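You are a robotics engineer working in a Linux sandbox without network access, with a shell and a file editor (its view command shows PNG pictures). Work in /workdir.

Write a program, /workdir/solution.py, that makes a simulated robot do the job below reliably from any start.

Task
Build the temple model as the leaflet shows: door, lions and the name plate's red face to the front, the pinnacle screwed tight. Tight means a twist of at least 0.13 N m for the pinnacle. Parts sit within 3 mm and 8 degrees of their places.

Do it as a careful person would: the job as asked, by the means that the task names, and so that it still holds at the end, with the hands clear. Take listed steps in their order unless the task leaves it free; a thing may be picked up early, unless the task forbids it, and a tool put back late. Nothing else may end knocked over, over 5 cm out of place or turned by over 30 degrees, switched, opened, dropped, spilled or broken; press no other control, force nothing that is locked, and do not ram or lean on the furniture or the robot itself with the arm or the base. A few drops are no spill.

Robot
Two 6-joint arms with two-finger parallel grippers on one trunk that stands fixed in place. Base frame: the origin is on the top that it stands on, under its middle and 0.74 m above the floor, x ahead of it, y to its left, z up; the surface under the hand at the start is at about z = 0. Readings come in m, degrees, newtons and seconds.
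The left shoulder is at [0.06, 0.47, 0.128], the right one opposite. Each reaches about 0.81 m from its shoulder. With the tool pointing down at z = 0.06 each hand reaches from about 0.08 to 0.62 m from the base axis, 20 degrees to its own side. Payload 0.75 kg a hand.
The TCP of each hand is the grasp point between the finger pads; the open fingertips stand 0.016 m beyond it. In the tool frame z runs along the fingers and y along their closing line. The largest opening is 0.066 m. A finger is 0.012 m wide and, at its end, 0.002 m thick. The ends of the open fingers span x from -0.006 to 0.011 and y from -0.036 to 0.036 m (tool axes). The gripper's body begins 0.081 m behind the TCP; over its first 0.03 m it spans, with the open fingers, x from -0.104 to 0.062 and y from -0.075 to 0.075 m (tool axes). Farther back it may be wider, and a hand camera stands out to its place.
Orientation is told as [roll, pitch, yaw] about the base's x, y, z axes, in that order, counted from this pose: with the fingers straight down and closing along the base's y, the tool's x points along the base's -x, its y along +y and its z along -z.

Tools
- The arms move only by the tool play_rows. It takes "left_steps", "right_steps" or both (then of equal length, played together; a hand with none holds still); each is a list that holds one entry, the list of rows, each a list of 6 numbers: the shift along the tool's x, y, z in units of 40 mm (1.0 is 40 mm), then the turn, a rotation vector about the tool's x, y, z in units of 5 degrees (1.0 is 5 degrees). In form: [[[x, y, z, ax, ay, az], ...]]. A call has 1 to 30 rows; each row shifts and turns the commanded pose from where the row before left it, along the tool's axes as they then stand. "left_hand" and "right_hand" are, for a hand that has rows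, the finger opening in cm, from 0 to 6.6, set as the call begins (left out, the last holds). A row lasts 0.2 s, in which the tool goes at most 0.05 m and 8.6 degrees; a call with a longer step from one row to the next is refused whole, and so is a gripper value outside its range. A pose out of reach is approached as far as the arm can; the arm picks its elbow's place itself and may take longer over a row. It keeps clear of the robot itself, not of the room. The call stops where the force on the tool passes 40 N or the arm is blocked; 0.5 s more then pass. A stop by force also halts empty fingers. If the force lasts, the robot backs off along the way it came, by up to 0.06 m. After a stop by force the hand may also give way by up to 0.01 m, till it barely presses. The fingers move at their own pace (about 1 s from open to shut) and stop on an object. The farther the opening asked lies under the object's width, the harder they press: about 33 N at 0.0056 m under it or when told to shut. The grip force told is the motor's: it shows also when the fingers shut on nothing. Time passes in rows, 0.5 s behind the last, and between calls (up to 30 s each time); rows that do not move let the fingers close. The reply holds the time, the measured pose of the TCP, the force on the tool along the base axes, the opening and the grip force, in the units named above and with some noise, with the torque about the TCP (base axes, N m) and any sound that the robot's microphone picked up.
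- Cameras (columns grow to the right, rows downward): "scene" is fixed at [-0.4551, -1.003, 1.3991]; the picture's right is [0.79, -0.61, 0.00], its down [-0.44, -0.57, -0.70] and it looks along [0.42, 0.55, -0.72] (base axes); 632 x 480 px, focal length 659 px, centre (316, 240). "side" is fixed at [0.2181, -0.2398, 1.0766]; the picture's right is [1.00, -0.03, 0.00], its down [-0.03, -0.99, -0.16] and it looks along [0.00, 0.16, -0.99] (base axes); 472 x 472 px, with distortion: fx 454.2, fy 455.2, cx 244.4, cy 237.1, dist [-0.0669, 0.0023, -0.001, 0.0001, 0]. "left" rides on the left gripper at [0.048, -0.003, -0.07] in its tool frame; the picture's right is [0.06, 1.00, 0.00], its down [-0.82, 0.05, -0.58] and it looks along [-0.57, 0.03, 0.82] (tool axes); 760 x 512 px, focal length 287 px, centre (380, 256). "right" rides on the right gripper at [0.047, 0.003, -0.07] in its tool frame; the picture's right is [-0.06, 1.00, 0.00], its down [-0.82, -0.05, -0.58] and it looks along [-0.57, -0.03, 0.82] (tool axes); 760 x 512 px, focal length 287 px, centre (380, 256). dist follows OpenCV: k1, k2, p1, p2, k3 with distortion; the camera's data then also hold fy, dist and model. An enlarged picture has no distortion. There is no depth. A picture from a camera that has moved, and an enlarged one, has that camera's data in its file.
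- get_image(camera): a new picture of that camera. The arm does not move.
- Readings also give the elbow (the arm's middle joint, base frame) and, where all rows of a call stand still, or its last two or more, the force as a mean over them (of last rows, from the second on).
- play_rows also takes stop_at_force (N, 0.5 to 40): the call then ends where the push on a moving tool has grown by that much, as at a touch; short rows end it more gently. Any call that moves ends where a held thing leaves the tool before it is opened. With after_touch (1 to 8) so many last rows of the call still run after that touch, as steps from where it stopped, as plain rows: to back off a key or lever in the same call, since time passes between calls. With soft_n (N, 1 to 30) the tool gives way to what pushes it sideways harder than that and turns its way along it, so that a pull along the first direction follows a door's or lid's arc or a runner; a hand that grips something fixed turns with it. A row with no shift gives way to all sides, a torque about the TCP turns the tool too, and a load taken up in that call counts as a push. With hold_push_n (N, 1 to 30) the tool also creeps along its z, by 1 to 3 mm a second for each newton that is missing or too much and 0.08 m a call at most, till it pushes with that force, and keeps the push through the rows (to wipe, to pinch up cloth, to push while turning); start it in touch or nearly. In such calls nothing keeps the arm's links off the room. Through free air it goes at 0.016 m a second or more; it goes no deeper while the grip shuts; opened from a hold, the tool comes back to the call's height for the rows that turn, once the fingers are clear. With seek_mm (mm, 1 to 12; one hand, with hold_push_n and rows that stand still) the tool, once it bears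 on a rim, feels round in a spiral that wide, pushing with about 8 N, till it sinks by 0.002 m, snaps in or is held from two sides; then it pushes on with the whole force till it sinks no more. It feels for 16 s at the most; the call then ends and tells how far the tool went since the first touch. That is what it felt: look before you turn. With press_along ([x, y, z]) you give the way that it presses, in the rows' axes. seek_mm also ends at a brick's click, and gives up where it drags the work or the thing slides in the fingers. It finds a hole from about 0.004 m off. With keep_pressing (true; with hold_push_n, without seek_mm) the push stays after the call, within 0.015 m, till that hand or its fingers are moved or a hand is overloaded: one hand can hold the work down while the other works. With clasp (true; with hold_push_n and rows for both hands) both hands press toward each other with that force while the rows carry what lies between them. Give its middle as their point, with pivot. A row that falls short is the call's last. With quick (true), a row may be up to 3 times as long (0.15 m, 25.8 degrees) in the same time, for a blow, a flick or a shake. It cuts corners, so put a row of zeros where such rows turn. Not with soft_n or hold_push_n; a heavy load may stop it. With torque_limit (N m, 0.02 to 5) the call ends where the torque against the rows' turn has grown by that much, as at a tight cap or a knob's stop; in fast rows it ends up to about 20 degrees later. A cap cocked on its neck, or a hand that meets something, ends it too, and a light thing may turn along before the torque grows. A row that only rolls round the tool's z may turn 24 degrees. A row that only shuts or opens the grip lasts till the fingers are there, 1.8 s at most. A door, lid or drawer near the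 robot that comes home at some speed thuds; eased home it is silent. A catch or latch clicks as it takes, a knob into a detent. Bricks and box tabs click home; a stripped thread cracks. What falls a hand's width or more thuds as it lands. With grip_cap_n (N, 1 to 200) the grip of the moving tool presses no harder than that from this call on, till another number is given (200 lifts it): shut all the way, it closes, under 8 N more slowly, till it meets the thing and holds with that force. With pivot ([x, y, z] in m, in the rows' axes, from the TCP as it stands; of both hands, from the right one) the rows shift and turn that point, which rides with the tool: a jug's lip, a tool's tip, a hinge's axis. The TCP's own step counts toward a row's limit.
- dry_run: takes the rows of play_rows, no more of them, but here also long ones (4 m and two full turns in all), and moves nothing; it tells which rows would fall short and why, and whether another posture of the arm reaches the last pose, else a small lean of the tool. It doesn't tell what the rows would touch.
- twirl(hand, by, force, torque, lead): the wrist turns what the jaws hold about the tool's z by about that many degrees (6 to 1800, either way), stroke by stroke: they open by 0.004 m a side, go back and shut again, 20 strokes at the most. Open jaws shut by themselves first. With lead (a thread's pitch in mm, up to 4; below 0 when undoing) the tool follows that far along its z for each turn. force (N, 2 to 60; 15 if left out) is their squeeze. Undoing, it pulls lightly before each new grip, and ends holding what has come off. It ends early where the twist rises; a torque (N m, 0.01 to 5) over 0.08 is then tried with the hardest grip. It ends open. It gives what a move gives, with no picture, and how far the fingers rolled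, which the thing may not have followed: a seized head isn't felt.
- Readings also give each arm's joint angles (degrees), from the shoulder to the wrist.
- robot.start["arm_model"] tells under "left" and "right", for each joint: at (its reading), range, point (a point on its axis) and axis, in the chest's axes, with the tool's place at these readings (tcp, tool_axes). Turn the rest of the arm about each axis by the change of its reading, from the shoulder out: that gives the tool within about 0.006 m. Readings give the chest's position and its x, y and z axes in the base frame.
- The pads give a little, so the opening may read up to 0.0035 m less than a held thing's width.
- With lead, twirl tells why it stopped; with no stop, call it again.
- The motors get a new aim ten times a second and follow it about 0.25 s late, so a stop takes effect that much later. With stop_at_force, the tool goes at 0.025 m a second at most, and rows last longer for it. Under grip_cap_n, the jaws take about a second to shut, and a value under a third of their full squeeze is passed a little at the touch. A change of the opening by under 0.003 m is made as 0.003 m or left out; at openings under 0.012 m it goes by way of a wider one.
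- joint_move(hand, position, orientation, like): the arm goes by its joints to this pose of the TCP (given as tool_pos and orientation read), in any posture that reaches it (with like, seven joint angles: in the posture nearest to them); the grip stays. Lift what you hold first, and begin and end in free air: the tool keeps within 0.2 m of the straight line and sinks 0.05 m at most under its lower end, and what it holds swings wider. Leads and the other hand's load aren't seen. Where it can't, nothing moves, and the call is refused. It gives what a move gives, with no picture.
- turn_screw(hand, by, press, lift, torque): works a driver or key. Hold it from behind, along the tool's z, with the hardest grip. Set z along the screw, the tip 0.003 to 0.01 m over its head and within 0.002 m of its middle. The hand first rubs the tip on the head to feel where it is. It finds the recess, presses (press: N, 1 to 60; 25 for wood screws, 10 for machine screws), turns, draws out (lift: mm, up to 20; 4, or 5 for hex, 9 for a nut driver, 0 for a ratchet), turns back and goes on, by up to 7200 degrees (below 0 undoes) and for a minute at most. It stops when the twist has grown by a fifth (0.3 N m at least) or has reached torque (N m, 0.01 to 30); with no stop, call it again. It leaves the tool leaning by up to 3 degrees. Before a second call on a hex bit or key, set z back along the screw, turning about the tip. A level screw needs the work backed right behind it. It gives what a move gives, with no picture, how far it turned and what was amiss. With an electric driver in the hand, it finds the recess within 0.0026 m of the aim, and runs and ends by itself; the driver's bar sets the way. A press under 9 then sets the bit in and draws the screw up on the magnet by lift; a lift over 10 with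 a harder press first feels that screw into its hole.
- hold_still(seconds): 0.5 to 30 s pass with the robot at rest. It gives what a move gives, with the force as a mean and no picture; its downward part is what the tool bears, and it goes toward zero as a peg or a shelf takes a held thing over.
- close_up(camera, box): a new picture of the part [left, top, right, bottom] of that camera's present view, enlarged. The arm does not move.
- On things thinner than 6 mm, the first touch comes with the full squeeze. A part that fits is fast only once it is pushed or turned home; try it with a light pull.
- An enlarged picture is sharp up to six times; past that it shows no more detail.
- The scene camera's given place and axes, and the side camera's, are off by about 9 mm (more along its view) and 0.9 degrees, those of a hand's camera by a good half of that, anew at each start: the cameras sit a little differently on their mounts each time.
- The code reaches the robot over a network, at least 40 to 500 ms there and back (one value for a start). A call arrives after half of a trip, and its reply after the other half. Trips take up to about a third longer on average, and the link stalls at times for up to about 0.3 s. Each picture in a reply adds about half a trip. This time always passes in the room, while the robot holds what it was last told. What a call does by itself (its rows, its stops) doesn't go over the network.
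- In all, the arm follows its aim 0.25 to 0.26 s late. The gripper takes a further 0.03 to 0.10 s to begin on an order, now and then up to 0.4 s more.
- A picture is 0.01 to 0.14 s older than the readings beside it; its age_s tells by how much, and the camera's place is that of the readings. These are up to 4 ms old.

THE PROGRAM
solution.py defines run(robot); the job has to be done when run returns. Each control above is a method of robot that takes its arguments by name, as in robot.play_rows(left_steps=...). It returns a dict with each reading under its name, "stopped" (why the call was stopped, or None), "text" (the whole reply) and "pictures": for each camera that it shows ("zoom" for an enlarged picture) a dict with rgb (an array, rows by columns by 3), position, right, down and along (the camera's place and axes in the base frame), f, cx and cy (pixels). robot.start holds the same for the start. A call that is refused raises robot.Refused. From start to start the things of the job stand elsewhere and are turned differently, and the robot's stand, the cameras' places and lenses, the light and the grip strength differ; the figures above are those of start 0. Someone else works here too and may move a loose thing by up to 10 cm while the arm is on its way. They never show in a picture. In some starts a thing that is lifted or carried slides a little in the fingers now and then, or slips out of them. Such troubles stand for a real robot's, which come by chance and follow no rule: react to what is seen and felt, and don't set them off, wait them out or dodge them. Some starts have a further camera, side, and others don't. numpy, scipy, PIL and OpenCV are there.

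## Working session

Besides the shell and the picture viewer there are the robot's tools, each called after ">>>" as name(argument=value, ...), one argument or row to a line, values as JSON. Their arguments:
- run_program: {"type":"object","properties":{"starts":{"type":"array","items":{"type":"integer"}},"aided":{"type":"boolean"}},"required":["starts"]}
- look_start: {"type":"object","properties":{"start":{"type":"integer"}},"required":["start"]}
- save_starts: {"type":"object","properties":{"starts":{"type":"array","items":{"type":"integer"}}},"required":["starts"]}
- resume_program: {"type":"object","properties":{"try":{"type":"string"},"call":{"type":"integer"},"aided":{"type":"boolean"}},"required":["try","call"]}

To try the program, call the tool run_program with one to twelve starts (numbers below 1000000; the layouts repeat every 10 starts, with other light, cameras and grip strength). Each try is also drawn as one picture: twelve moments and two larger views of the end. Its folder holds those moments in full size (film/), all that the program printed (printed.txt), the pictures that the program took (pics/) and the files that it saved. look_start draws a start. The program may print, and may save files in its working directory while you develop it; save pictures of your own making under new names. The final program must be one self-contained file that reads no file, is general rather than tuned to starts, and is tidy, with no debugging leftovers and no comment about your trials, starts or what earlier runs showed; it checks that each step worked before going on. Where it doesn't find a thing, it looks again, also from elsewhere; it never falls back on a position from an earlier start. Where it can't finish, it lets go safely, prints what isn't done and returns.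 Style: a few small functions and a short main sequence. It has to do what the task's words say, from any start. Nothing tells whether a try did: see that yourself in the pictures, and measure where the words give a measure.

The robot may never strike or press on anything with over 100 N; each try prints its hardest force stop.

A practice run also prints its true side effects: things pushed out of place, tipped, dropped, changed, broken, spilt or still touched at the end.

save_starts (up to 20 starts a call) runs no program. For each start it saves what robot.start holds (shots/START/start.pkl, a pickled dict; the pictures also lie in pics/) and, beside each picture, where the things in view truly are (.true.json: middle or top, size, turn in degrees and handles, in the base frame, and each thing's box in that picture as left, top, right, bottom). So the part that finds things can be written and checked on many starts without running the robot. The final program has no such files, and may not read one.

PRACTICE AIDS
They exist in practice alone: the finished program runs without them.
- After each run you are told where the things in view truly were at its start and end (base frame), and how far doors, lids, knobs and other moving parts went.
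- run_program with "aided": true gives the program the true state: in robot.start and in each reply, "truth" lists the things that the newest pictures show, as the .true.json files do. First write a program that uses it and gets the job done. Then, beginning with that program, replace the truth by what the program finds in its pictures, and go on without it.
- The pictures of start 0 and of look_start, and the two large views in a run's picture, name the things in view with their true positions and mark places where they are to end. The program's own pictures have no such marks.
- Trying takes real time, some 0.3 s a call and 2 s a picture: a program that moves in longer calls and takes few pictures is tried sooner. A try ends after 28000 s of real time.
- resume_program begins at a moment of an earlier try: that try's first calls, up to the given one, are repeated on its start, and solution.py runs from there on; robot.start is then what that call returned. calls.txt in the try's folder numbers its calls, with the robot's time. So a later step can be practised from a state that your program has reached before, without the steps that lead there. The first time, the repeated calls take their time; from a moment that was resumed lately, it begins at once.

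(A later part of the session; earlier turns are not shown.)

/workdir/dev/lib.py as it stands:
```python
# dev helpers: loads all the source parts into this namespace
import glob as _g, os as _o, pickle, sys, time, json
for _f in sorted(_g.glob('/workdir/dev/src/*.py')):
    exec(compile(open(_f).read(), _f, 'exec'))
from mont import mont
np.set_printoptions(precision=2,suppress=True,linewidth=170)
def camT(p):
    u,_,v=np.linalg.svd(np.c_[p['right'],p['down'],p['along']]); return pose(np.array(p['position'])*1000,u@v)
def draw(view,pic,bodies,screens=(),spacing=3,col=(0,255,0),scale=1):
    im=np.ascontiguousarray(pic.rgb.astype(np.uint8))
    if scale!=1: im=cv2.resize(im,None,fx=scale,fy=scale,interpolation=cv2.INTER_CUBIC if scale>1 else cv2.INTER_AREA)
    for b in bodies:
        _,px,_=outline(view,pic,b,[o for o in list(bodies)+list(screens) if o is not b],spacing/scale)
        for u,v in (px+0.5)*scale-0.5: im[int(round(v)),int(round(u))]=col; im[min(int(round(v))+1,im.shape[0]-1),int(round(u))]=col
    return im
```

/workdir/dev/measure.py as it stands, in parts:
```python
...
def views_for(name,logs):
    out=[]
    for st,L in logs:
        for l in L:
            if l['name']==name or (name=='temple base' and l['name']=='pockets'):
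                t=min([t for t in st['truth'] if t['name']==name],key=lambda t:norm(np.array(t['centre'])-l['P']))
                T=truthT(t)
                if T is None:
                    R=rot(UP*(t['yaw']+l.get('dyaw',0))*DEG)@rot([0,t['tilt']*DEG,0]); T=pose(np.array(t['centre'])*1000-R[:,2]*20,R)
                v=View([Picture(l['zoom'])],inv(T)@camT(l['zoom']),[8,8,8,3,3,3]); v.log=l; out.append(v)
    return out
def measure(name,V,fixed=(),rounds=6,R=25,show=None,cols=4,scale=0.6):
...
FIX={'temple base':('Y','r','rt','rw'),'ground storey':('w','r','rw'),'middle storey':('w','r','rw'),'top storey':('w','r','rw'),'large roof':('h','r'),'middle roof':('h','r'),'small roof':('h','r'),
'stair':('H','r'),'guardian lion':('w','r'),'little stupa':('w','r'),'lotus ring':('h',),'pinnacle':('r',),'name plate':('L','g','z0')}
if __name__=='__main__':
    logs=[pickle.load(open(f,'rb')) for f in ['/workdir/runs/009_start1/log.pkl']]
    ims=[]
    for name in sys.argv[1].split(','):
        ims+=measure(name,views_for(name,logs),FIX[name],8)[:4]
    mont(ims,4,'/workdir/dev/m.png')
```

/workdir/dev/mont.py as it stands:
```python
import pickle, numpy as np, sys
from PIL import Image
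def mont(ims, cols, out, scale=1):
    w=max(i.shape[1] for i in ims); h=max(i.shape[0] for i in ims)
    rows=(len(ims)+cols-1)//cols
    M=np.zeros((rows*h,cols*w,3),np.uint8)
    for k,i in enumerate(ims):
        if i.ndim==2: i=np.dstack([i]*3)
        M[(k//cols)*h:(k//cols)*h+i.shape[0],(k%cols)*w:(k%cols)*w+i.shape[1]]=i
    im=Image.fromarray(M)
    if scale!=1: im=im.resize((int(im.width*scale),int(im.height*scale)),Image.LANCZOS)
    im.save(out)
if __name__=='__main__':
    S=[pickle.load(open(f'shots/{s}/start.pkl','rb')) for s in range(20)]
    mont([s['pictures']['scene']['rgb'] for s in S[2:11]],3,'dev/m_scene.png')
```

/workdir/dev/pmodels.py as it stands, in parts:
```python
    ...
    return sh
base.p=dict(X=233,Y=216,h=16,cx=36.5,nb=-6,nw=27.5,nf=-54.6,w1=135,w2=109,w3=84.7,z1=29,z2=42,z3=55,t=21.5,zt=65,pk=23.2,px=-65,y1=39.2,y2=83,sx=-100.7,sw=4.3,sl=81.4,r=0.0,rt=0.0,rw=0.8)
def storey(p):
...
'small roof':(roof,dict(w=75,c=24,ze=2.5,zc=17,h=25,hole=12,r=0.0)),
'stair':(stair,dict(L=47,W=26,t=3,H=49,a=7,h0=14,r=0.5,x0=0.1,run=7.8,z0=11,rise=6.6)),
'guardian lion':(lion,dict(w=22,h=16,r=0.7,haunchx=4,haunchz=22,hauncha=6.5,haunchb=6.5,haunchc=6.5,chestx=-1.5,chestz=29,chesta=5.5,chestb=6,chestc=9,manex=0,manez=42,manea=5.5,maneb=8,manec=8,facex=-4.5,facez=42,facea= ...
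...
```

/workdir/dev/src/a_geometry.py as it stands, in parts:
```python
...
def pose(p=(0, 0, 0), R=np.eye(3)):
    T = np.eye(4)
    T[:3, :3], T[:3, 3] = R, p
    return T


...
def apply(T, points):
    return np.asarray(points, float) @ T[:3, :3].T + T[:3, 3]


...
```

View /workdir/dev/m.png

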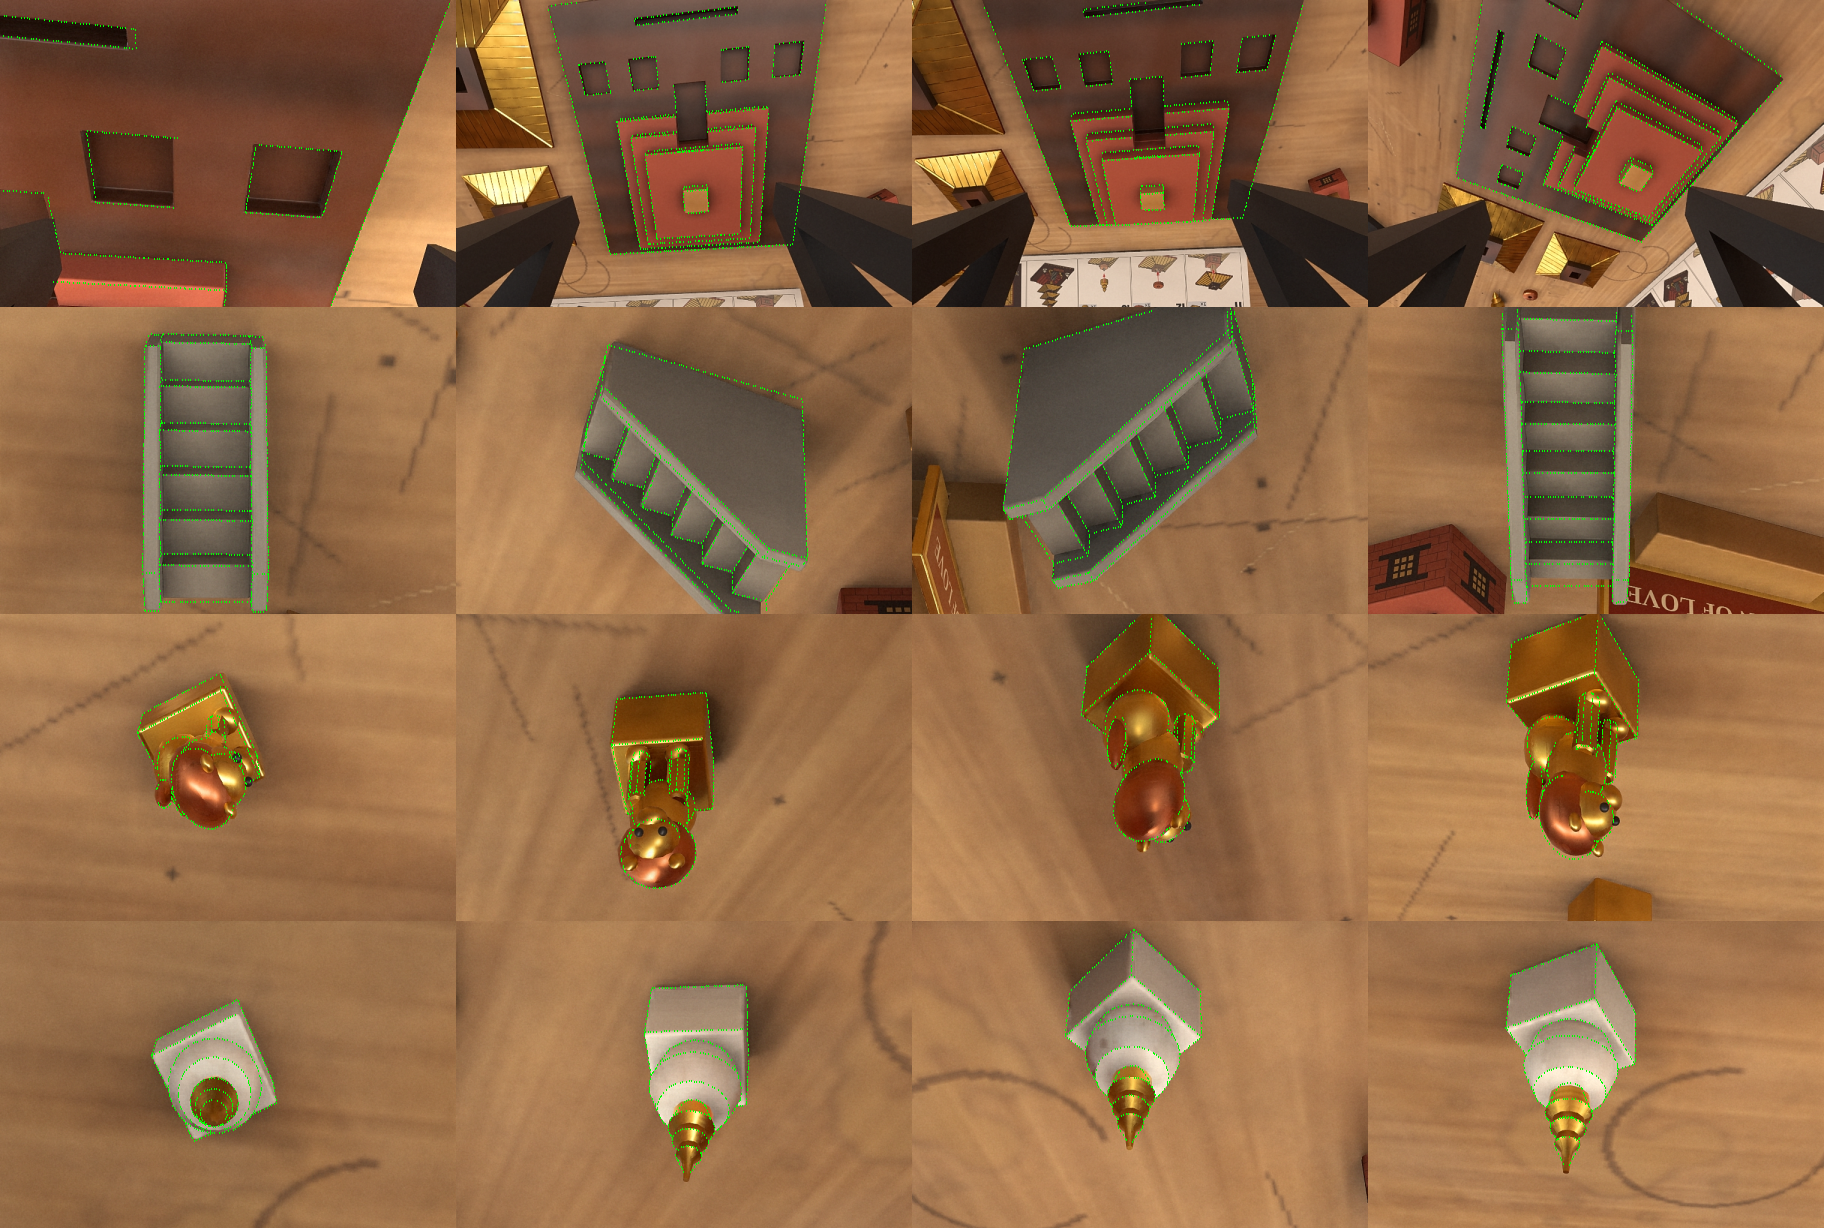

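```bash
cd /workdir/dev; cat > src/d_kin.py <<'E'


# ---------------------------------------------------------------- kinematics

DOWN = np.diag([-1.0, 1, -1])
MOVING = [0, 1, 3, 4, 5, 6]


class Chain:
    """One arm's geometry; the left arm's angles are mirrored so that both share the formulas."""

    def __init__(self, start, hand):
        model = start['arm_model'][hand]
        points = np.array(model['point'])[MOVING] * 1000
        self.sign = np.where(np.arange(6) % 3 == 0, model['axis'][0][2], 1.0)
        self.sign[5] = self.sign[0]
        self.limits = np.sort(np.array(model['range'])[MOVING] * self.sign[:, None] * DEG)
        self.shoulder = np.array(start['chest position']) * 1000 + points[1]
        upper = points[2] - points[1]
        self.upper, self.fore = norm(upper), norm(points[4] - points[2])
        self.tool = norm(np.array(model['tcp']) * 1000 - points[4])
        out = upper @ np.cross(model['axis'][1], UP)
        self.bend = np.arctan2(out, upper[2]) - model['at'][1] * DEG

    def frames(self, q):
        """Points on the six axes, the axes, and the tool's pose."""
        R, p, points, axes = np.eye(3), self.shoulder, [], []
        upper = self.upper * np.array([np.sin(self.bend), 0, np.cos(self.bend)])
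        links = (0 * UP, upper, 0 * UP, self.fore * UP, 0 * UP, self.tool * UP)
        for angle, axis, link in zip(q, np.eye(3)[[2, 1, 1, 2, 1, 2]], links):
            points.append(p)
            axes.append(R @ axis)
            R = R @ rot(axis * angle)
            p = p + R @ link
        return np.array(points), np.array(axes), pose(p, R)

    def forward(self, q):
        return self.frames(q)[2]

    def jacobian(self, q):
        points, axes, T = self.frames(q)
        return np.c_[np.cross(axes, T[:3, 3] - points), axes].T

    def inverse(self, T, slack=1.0):
        """Joint angles with the elbow up, or None if the pose needs more than this share of the reach."""
        x, y, z = T[:3, 3] - self.tool * T[:3, 2] - self.shoulder
        span = np.sqrt(x * x + y * y + z * z)
        if not 100 < span < (self.upper + self.fore) * slack:
            return None
        lean = np.arctan2(np.hypot(x, y), z)
        upper = lean - np.arccos((span ** 2 + self.upper ** 2 - self.fore ** 2) / (2 * span * self.upper))
        fore = lean + np.arccos((span ** 2 + self.fore ** 2 - self.upper ** 2) / (2 * span * self.fore))
        waist = np.arctan2(y, x)
        R = (rot(UP * waist) @ rot([0, fore, 0])).T @ T[:3, :3]
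        s = 1 if R[0, 2] > -0.3 * abs(R[1, 2]) else -1
        return np.array([waist, upper - self.bend, fore - upper + self.bend, np.arctan2(s * R[1, 2], s * R[0, 2]),
                         s * np.arccos(np.clip(R[2, 2], -1, 1)), np.arctan2(s * R[2, 1], -s * R[2, 0])])

    def leverage(self, q):
        """Gravity's lever on each joint (m), for weights at the elbow, the wrist and the tool."""
        points, axes, T = self.frames(q)
        weights = np.array([points[2], points[4], T[:3, 3]])
        lever = np.einsum('jwk,jk->jw', np.cross(weights[None] - points[:, None], -UP), axes) / 1000
        return lever * (np.arange(6)[:, None] < (2, 4, 6))


def read_pose(reply, hand):
    R = Rotation.from_euler('xyz', reply[hand + '_orientation'], degrees=True).as_matrix() @ DOWN
    return pose(np.array(reply[hand + '_tool_pos']) * 1000, R)
E
cat > a1.py <<'E'
from lib import *
from plot import plot
st,L=pickle.load(open('../runs/009_start1/log.pkl','rb'))
ims=[]
for h in('left','right'):
    K=Chain(st,h); print(K.upper,K.fore,K.tool,K.bend/DEG,K.sign)
    rows=[]; prev=None
    for l in L:
        if l['hand']!=h or 'T' not in l: continue
        T=l['T'].copy(); T[:3,3]*=1000
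        qc=K.inverse(T); q=K.inverse(read_pose(l['r'],h)); qj=np.array(l['r'][h+'_joint angles'])[MOVING]*K.sign
        if prev is not None and abs(q/DEG-qj).max()<1: rows.append((qc-q,np.sign(qc-prev)*(abs(qc-prev)>2*DEG),K.leverage(q),q))
        else: print('skip',q/DEG,qj)
        prev=qc
    U=np.array([r[0] for r in rows])/DEG; S=np.array([r[1] for r in rows]); G=np.array([r[2] for r in rows])
    for j in range(6):
        m=S[:,j]!=0; A=np.c_[S[:,j],np.ones(len(S)),G[:,j]][m]; x=np.linalg.lstsq(A,U[m,j],rcond=1e-6)[0]
        print(h,j,'d,const,lev',x,'res',np.std(A@x-U[m,j]).round(3),m.sum())
E
python3 a1.py
```

```text
305.88721777805625 300.0698252074007 199.81984385941252 11.21730533544314 [-1.  1.  1. -1.  1. -1.]
skip [-55.72  21.83  76.3    0.04  82.82 -55.43] [-55.7  21.9  76.2  -0.   82.8 -55.3]
left 0 d,const,lev [0.1  0.01 0.   0.   0.  ] res 0.088 27
left 1 d,const,lev [ 0.73 -0.78 -4.13  2.47 -1.33] res 0.126 28
left 2 d,const,lev [  0.23   2.48   0.   -10.77   0.62] res 0.174 30
left 3 d,const,lev [ 0.18 -0.02  0.    0.   -3.05] res 0.123 30
left 4 d,const,lev [ 0.16 -0.03  0.    0.   -1.61] res 0.172 28
left 5 d,const,lev [0.19 0.   0.   0.   0.  ] res 0.181 29
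305.844208707636 299.9728321031756 199.82021919715731 11.229311774582198 [1. 1. 1. 1. 1. 1.]
skip [ 31.49 -22.23 130.38   0.19  72.91  31.33] [ 31.4 -22.2 130.4   0.2  72.9  31.2]
right 0 d,const,lev [ 0.13 -0.02  0.    0.    0.  ] res 0.087 25
right 1 d,const,lev [ 0.58 -1.56 -7.15  3.16  0.7 ] res 0.18 23
right 2 d,const,lev [ 0.33 -0.23  0.   -0.82  0.02] res 0.157 23
right 3 d,const,lev [ 0.08  0.03  0.    0.   -4.61] res 0.104 24
right 4 d,const,lev [ 0.12  0.04  0.    0.   -1.51] res 0.165 22
right 5 d,const,lev [ 0.24 -0.04  0.    0.   -0.  ] res 0.189 25
```

```bash
cd /workdir; cat > solution.py <<'E'
import sys
sys.path.insert(0,'/workdir/dev')
from lib import *
LOG=[]
def proj(p,X):
    d=np.array(X)-p['position']; z=d@p['along']
    return p['cx']+p['f']*(d@p['right'])/z, p['cy']+p['f']*(d@p['down'])/z
def run(robot):
    rng=np.random.default_rng(0)
    KK={h:Chain(robot.start,h) for h in('left','right')}; last={}
    def ok(h,T):
        K=KK[h]; q=K.inverse(T,0.985)
        if q is None or (q<K.limits[:,0]+.05).any() or (q>K.limits[:,1]-.05).any() or abs(q[4])<0.3: return None
        pts=np.vstack([apply(T,[(x,y,z) for x in(-104,62) for y in(-75,75) for z in(-81,-200)]),apply(T,[(0,0,16)])])
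        if pts[:,2].min()<80 or pts[:,0].min()<60 or (pts[:,0]-0.6*pts[:,2]>480).any(): return None
        return q
    def jm(h,T,check=True):
        q=ok(h,T) if check else KK[h].inverse(T)
        if q is None: return None
        try:
            r=robot.joint_move(hand=h,position=[float(x) for x in T[:3,3]/1000],orientation=[float(x) for x in Rotation.from_matrix(T[:3,:3]@DOWN).as_euler('xyz',degrees=True)],like=[float(x) for x in np.insert(q*KK[h].sign/DEG,2,0)])
        except robot.Refused as e: return None
        r['prev']=last.get(h); last[h]=T; return r
    def look(P,az,el,dist,roll=0):
        R=rot([0,0,az*DEG])@rot([0,-(90-el-15)*DEG,0])@DOWN
        d=R@np.array([-np.sin(15*DEG),0,np.cos(15*DEG)]); R=rot(d*roll*DEG)@R
        return pose(np.array(P)*1000-d*dist-R@[48,0,-70],R)
    def shoot(h,name,P,T,r,half,dist,full=False):
        r2=robot.hold_still(seconds=0.5)
        p=robot.get_image(camera=h)['pictures'][h] if full else None
        F=read_pose(r2,h); c=apply(inv(F),np.array(P)*1000)-[48,0,-70]
        u=380+287*c[1]/norm(c); v=256-287*np.tan(35*DEG-np.arctan2(-c[0],c[2]))
        w=max(63,half/dist*287*1.7+22); hh=w*512/760
        z=p if full else robot.close_up(camera=h,box=[int(max(0,u-w)),int(max(0,v-hh)),int(min(760,u+w)),int(min(512,v+hh))])['pictures']['zoom']
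        LOG.append(dict(name=name,hand=h,P=P,r=r2,prev=r['prev'],zoom=z,T=T))
    park={'left':pose([360,500,250],DOWN),'right':pose([360,-500,250],DOWN)}
    for h in park: jm(h,park[h],False)
    th=robot.start['truth']
    for t in th:
        if t['name'] in('leaflet','timber offcut','slotted block'): continue
        p=robot.start['pictures']['scene']; u,v=proj(p,t['centre']); w=max(53,max(t['size'])*0.75*p['f']/norm(p['position']-t['centre']))
        if not(w<u<632-w and w*.76<v<480-w*.76): continue
        z=robot.close_up(camera='scene',box=[int(u-w),int(v-w*.76),int(u+w),int(v+w*.76)])['pictures']['zoom']
        LOG.append(dict(name=t['name'],hand='scene',P=t['centre'],zoom=z))
    for h in('left','right'):
        for t in th:
            P=t['centre']; n=0
            if t['name']=='temple base':
                for k in range(4000):
                    d=rng.uniform(170,330); Q=[P[0]+rng.uniform(-.06,.04),P[1]+rng.uniform(-.05,.05),0.03]
                    T=look(Q,rng.uniform(-150,150),rng.uniform(25,88),d,rng.uniform(-25,25))
                    if T[2,3]<110 or ok(h,T) is None: continue
                    r=jm(h,T)
                    if r is None: continue
                    shoot(h,t['name'],P,T,r,100,d,True); n+=1
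                    if n%6==0:
                        q=ok(h,T)
                        for sg in(1,-1):
                            r=jm(h,KK[h].forward(q+sg*DEG*np.array([2,1,-2,2,2,2])),False); r=jm(h,T)
                            if r: shoot(h,t['name'],P,T,r,100,d,True)
                    if n>=24: break
                continue
            if t['name'] in('leaflet','timber offcut','slotted block') or (h=='right')!=(t['name'].split()[-1] in('roof','ring','pinnacle')): continue
            for k in range(300):
                T=look(P,rng.uniform(-150,150),rng.uniform(22,40),220)
                if ok(h,T) is None: continue
                r=jm(h,T)
                if r is None: continue
                shoot(h,t['name'],P,T,r,max(t['size'])/2+.005 and max(t['size'])*500+5,220); n+=1
                if n>=2: break
        jm(h,park[h],False)
    jm('left',look([0.30,-0.07,0.21],-90,15,240),False)
    for yaw in(0,45,90,135):
        T=pose([300,-70,180],rot(UP*yaw*DEG)@DOWN); r=jm('right',T,False)
        robot.play_rows(right_steps=[[[0]*6]*6],right_hand=3.0)
        shoot('left','gripper',[0.30,-0.07,0.21],T,r,75,240); LOG[-1]['own']=robot.get_image(camera='right')['pictures']['right']
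    pickle.dump((robot.start,LOG),open('log.pkl','wb'))
E
```

```text
(no output)
```

>>> run_program(
  starts=[5,3],
  aided=true,
)

```text
start 5: the program ran to its end; ended at 333 s after 334 calls; force stops 0; side effects: none; picture: runs/010_start5/film.png
truly, at the start (base frame, m): stair middle [0.139, -0.007, 0.025], turned -93.0 degrees; guardian lion middle [0.138, 0.105, 0.025], turned -85.0 degrees; guardian lion middle [0.331, 0.23, 0.025], turned 57.0 degrees; little stupa middle [0.153, -0.093, 0.025], turned 138.0 degrees; little stupa middle [0.253, 0.152, 0.025], turned 111.0 degrees; name plate middle [0.483, 0.122, 0.02], turned -73.0 degrees; ground storey middle [0.472, 0.238, 0.041], turned 139.0 degrees; large roof middle [0.28, -0.251, 0.015], turned -92.0 degrees; middle storey middle [0.408, 0.141, 0.03], turned 29.0 degrees; middle roof middle [0.425, -0.26, 0.013], turned -75.0 degrees; top storey middle [0.255, 0.247, 0.032], turned -140.0 degrees; small roof middle [0.143, -0.242, 0.013], turned -80.0 degrees; lotus ring middle [0.446, -0.441, 0.004], turned 106.0 degrees; pinnacle middle [0.146, -0.372, 0.02], turned -93.0 degrees; temple base middle [0.328, -0.05, 0.033], turned -90.0 degrees; slotted block middle [0.483, 0.122, 0.007], turned -73.0 degrees
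truly, at the end (base frame, m): stair middle [0.139, -0.007, 0.025], turned -93.0 degrees; guardian lion middle [0.138, 0.105, 0.025], turned -85.0 degrees; guardian lion middle [0.364, 0.21, 0.011], turned 60.0 degrees; little stupa middle [0.153, -0.093, 0.025], turned 138.0 degrees; little stupa middle [0.253, 0.152, 0.025], turned 111.0 degrees; name plate middle [0.483, 0.122, 0.02], turned -73.0 degrees; ground storey middle [0.481, 0.237, 0.041], turned 142.0 degrees; large roof middle [0.28, -0.251, 0.015], turned -92.0 degrees; middle storey middle [0.408, 0.141, 0.03], turned 29.0 degrees; middle roof middle [0.425, -0.26, 0.013], turned -75.0 degrees; top storey middle [0.255, 0.247, 0.032], turned -140.0 degrees; small roof middle [0.143, -0.242, 0.013], turned -80.0 degrees; lotus ring middle [0.446, -0.441, 0.004], turned 106.0 degrees; pinnacle middle [0.146, -0.372, 0.02], turned -93.0 degrees; temple base middle [0.328, -0.05, 0.033], turned -90.0 degrees; slotted block middle [0.483, 0.122, 0.007], turned -73.0 degrees

start 3: the program ran to its end; ended at 340 s after 337 calls; force stops 0; side effects: none; picture: runs/010_start3/film.png
truly, at the start (base frame, m): stair middle [0.126, -0.061, 0.025], turned -69.0 degrees; guardian lion middle [0.142, 0.003, 0.025], turned 26.0 degrees; guardian lion middle [0.221, 0.185, 0.025], turned 166.0 degrees; little stupa middle [0.534, 0.113, 0.025], turned -129.0 degrees; little stupa middle [0.504, 0.243, 0.025], turned -139.0 degrees; name plate middle [0.596, -0.007, 0.02], turned -77.0 degrees; ground storey middle [0.337, 0.035, 0.041], turned -95.0 degrees; large roof middle [0.28, -0.368, 0.015], turned -88.0 degrees; middle storey middle [0.237, 0.099, 0.03], turned -99.0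 degrees; middle roof middle [0.442, -0.349, 0.013], turned -150.0 degrees; top storey middle [0.404, 0.085, 0.032], turned 112.0 degrees; small roof middle [0.462, -0.542, 0.013], turned -161.0 degrees; lotus ring middle [0.198, -0.461, 0.004], turned 92.0 degrees; pinnacle middle [0.126, -0.342, 0.02], turned -92.0 degrees; temple base middle [0.328, -0.15, 0.033], turned -90.0 degrees; slotted block middle [0.596, -0.007, 0.007], turned -77.0 degrees
truly, at the end (base frame, m): stair middle [0.126, -0.061, 0.025], turned -69.0 degrees; guardian lion middle [0.142, 0.003, 0.025], turned 26.0 degrees; guardian lion middle [0.221, 0.185, 0.025], turned 166.0 degrees; little stupa middle [0.534, 0.113, 0.025], turned -129.0 degrees; little stupa middle [0.504, 0.243, 0.025], turned -139.0 degrees; name plate middle [0.596, -0.007, 0.02], turned -77.0 degrees; ground storey middle [0.339, 0.029, 0.041], turned -95.0 degrees; large roof middle [0.28, -0.368, 0.015], turned -88.0 degrees; middle storey middle [0.237, 0.099, 0.03], turned -99.0 degrees; middle roof middle [0.442, -0.349, 0.013], turned -150.0 degrees; top storey middle [0.404, 0.085, 0.032], turned 112.0 degrees; small roof middle [0.462, -0.542, 0.013], turned -161.0 degrees; lotus ring middle [0.198, -0.461, 0.004], turned 92.0 degrees; pinnacle middle [0.126, -0.342, 0.02], turned -92.0 degrees; temple base middle [0.328, -0.15, 0.033], turned -90.0 degrees; slotted block middle [0.596, -0.007, 0.007], turned -77.0 degrees
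```

```bash
cd /workdir/dev; export OMP_NUM_THREADS=1 OPENBLAS_NUM_THREADS=1; python3 - <<'E'
s=open('measure.py').read()
s=s.replace("['/workdir/runs/009_start1/log.pkl']","['/workdir/runs/009_start1/log.pkl','/workdir/runs/010_start5/log.pkl','/workdir/runs/010_start3/log.pkl']")
s=s.replace("""        ims+=measure(name,views_for(name,logs),FIX[name],8)[:4]
    mont(ims,4,'/workdir/dev/m.png')""","""        V=views_for(name,logs)
        if name=='temple base': V=V[:7]+V[7::4]
        I=measure(name,V,FIX[name],8,R=30,scale=0.5); ims+=[I[int(k)] for k in np.linspace(0,len(I)-1,5)]
    mont([i[:256] for i in ims],5,sys.argv[2])""")
s=s.replace("R=rot(UP*(t['yaw']+l.get('dyaw',0))*DEG)@rot([0,t['tilt']*DEG,0])","R=rot(UP*(t['yaw']-90)*DEG)@rot([0,t['tilt']*DEG,0])")
s=s.replace("'stair':('H','r')","'stair':('L','r')")
open('measure.py','w').write(s)
s=open('pmodels.py').read()
s=s.replace("h=16,cx=36.5,nb=-6,nw=27.5,nf=-54.6,w1=135,w2=109,w3=84.7,z1=29,z2=42,z3=55,t=21.5","h=18,cx=36.5,nb=-6,nw=27.5,nf=-54.6,w1=135,w2=109.5,w3=84.7,z1=30,z2=42,z3=54,t=22")
s=s.replace("dict(L=47,W=26,t=3,H=49,a=7,h0=14,r=0.5,x0=0.1,run=7.8,z0=11,rise=6.6)","dict(L=47,W=26,t=3,H=49,a=8,h0=14,r=0.5,x0=0.1,run=7.8,z0=11,rise=6.2)")
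open('pmodels.py','w').write(s)
E
(python3 measure.py "temple base,stair,name plate,lotus ring,pinnacle" m.png fresh > o1.txt 2>&1 &  python3 measure.py "ground storey,middle storey,top storey,large roof,middle roof,small roof" m2.png fresh > o2.txt 2>&1; wait); cat o1.txt o2.txt
```

```text
temple base X=233.10 h=17.16 cx=36.69 nb=-5.75 nw=27.53 nf=-54.66 w1=134.90 w2=109.61 w3=84.67 z1=29.17 z2=40.94 z3=52.99 t=22.08 zt=64.12 pk=23.42 px=-64.45 y1=39.04 y2=83.01 sx=-100.50 sw=4.29 sl=81.60 | match [0.7  0.88 0.85 0.82 0.79 0.79 0.8  0.92 0.72 0.27 0.38 0.81 0.81 0.66 0.33 0.67 0.84 0.28 0.34 0.2  0.81 0.29 0.3  0.24 0.42 0.79 0.49 0.39 0.82 0.84 0.73 0.85 0.69
 0.38 0.68 0.45 0.79 0.22 0.73 0.82]
stair W=26.24 t=3.30 H=49.80 a=9.61 h0=16.46 x0=-0.34 run=7.94 z0=11.37 rise=6.24 | match [0.84 0.65 0.62 0.69 0.52 0.5  0.5  0.7  0.46 0.44]
name plate t=2.61 H=30.20 b=2.39 bw=36.09 bl=60.17 bh=13.98 | match [0.85 0.81 0.91 0.91 0.92 0.55 0.75 0.45 0.81 0.84]
lotus ring r=12.82 hole=3.82 | match [0.59 0.56 0.52 0.56 0.59 0.59 0.57 0.59 0.55 0.53]
pinnacle h=12.63 r1=4.85 z1=17.53 r2=8.79 z2=22.81 r3=4.13 z3=28.08 r4=5.66 z4=32.02 H=42.64 hole=3.36 | match [0.18 0.11 0.16 0.17 0.88 0.85 0.85 0.85 0.8  0.8 ]
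ground storey h=41.24 t=17.93 zt=82.97 | match [0.51 0.7  0.65 0.42 0.38 0.42 0.59]
middle storey h=21.80 t=13.67 zt=58.79 | match [0.83 0.81 0.75 0.74 0.84 0.79 0.77 0.39 0.81 0.7 ]
top storey h=19.19 t=10.70 zt=43.47 zs=62.89 rs=2.91 ch=0.95 | match [0.75 0.78 0.7  0.3  0.69 0.69 0.11 0.68 0.71]
large roof w=120.56? c=39.34 ze=3.10 zc=20.73 hole=18.02 | match [0.54 0.35 0.43 0.18 0.67 0.3  0.25 0.6  0.27 0.25]
middle roof w=96.99 c=32.16 ze=3.13 zc=17.89 hole=14.29 | match [0.62 0.49 0.52 0.63 0.7  0.27 0.26 0.66 0.27 0.45]
small roof w=76.27 c=24.12 ze=3.30 zc=16.99 hole=11.83 | match [0.82 0.75 0.77 0.81 0.85 0.77 0.54 0.85 0.5  0.71]
```

View /workdir/dev/m.png

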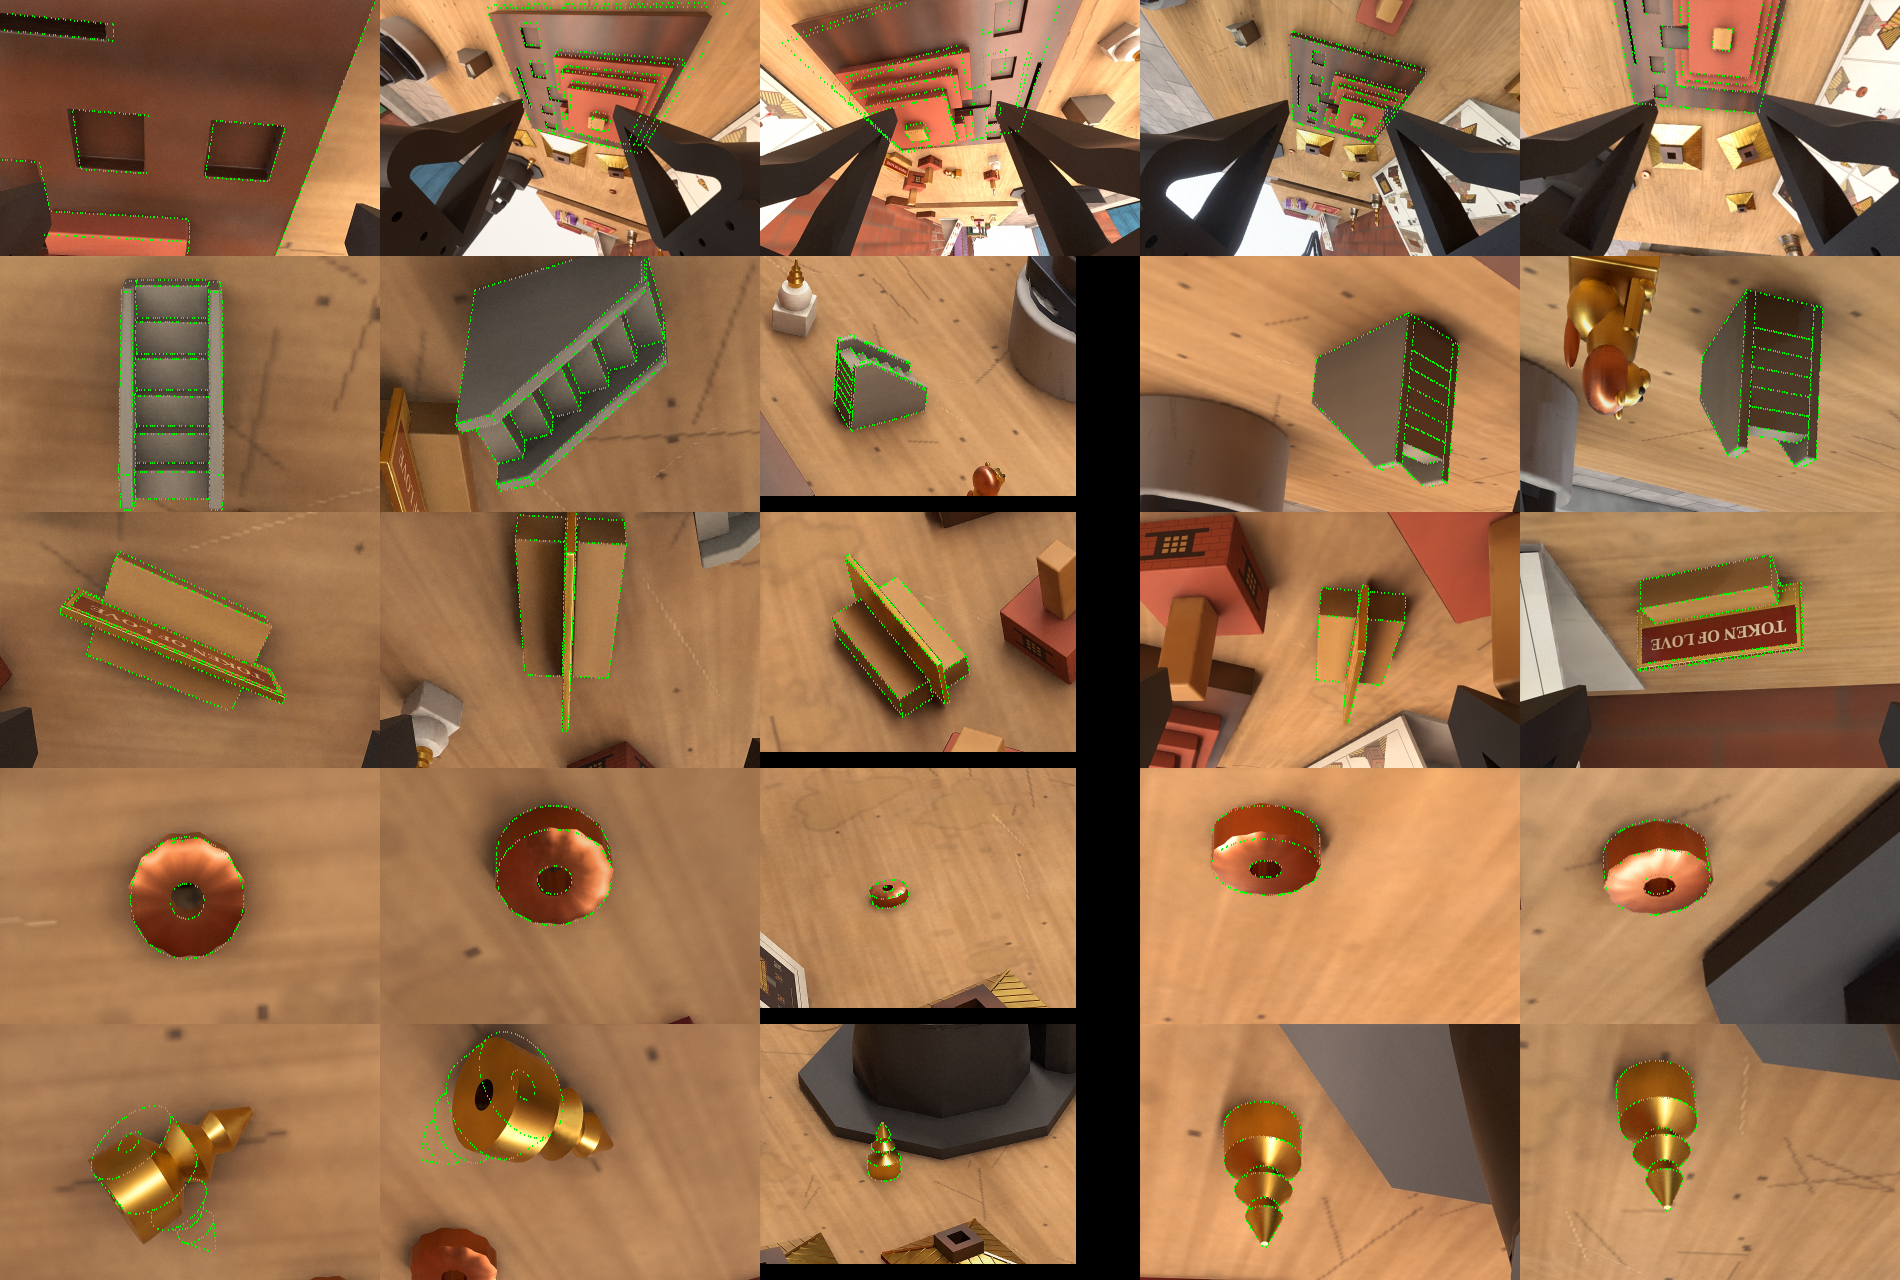

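View /workdir/dev/m2.png

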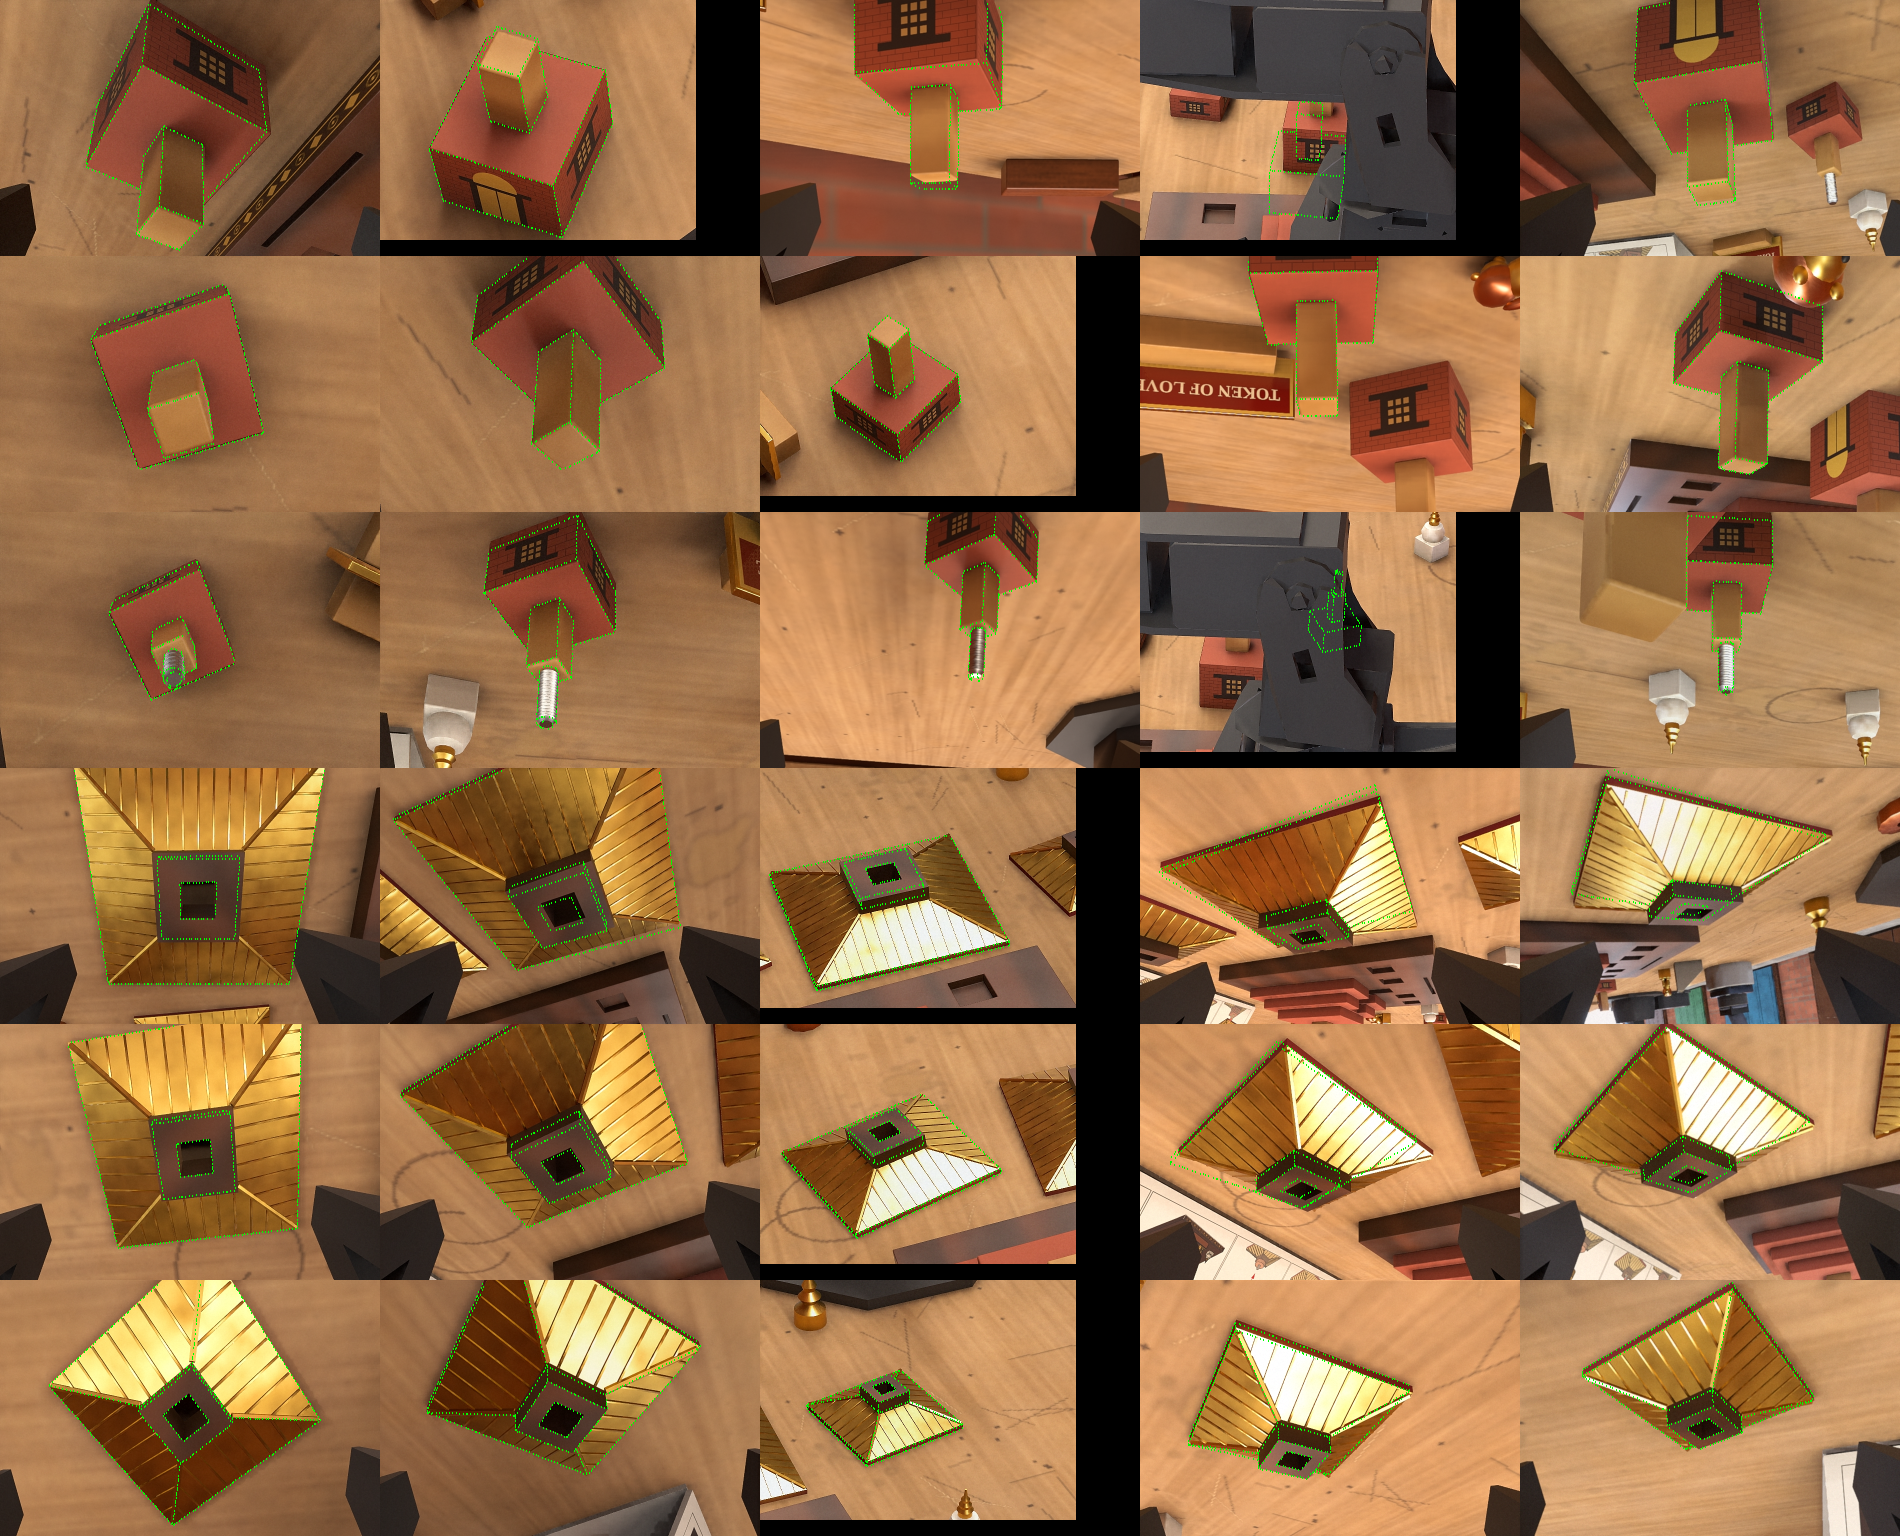

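```bash
cd /workdir/dev; cat > a1.py <<'E'
from lib import *
st,L=pickle.load(open('../runs/010_start3/log.pkl','rb'))
G=[l for l in L if l['name']=='gripper']
mont([g['zoom']['rgb'][::-1,::-1] for g in G],2,'m.png')
for g in G: print(g['zoom']['f'],g['zoom']['cx'],g['zoom']['cy'],g['zoom']['position'],g['r']['right_tool_pos'],g['r']['right_orientation'],g['r']['right_width'])
E
python3 a1.py
```

```text
624.2 381.1 466.1 [0.3  0.16 0.27] [0.2987, -0.0723, 0.1733] [-1.1, 0.5, 0.2] 0.0301
621.8 381.1 464.3 [0.3  0.16 0.27] [0.2994, -0.071, 0.1732] [-0.3, 0.9, 44.7] 0.0301
624.2 381.1 464.0 [0.3  0.16 0.27] [0.2993, -0.0708, 0.1727] [0.5, 0.9, 89.9] 0.0301
624.2 381.1 461.8 [0.3  0.16 0.27] [0.2993, -0.071, 0.1723] [1.0, 0.3, 135.1] 0.0301
```

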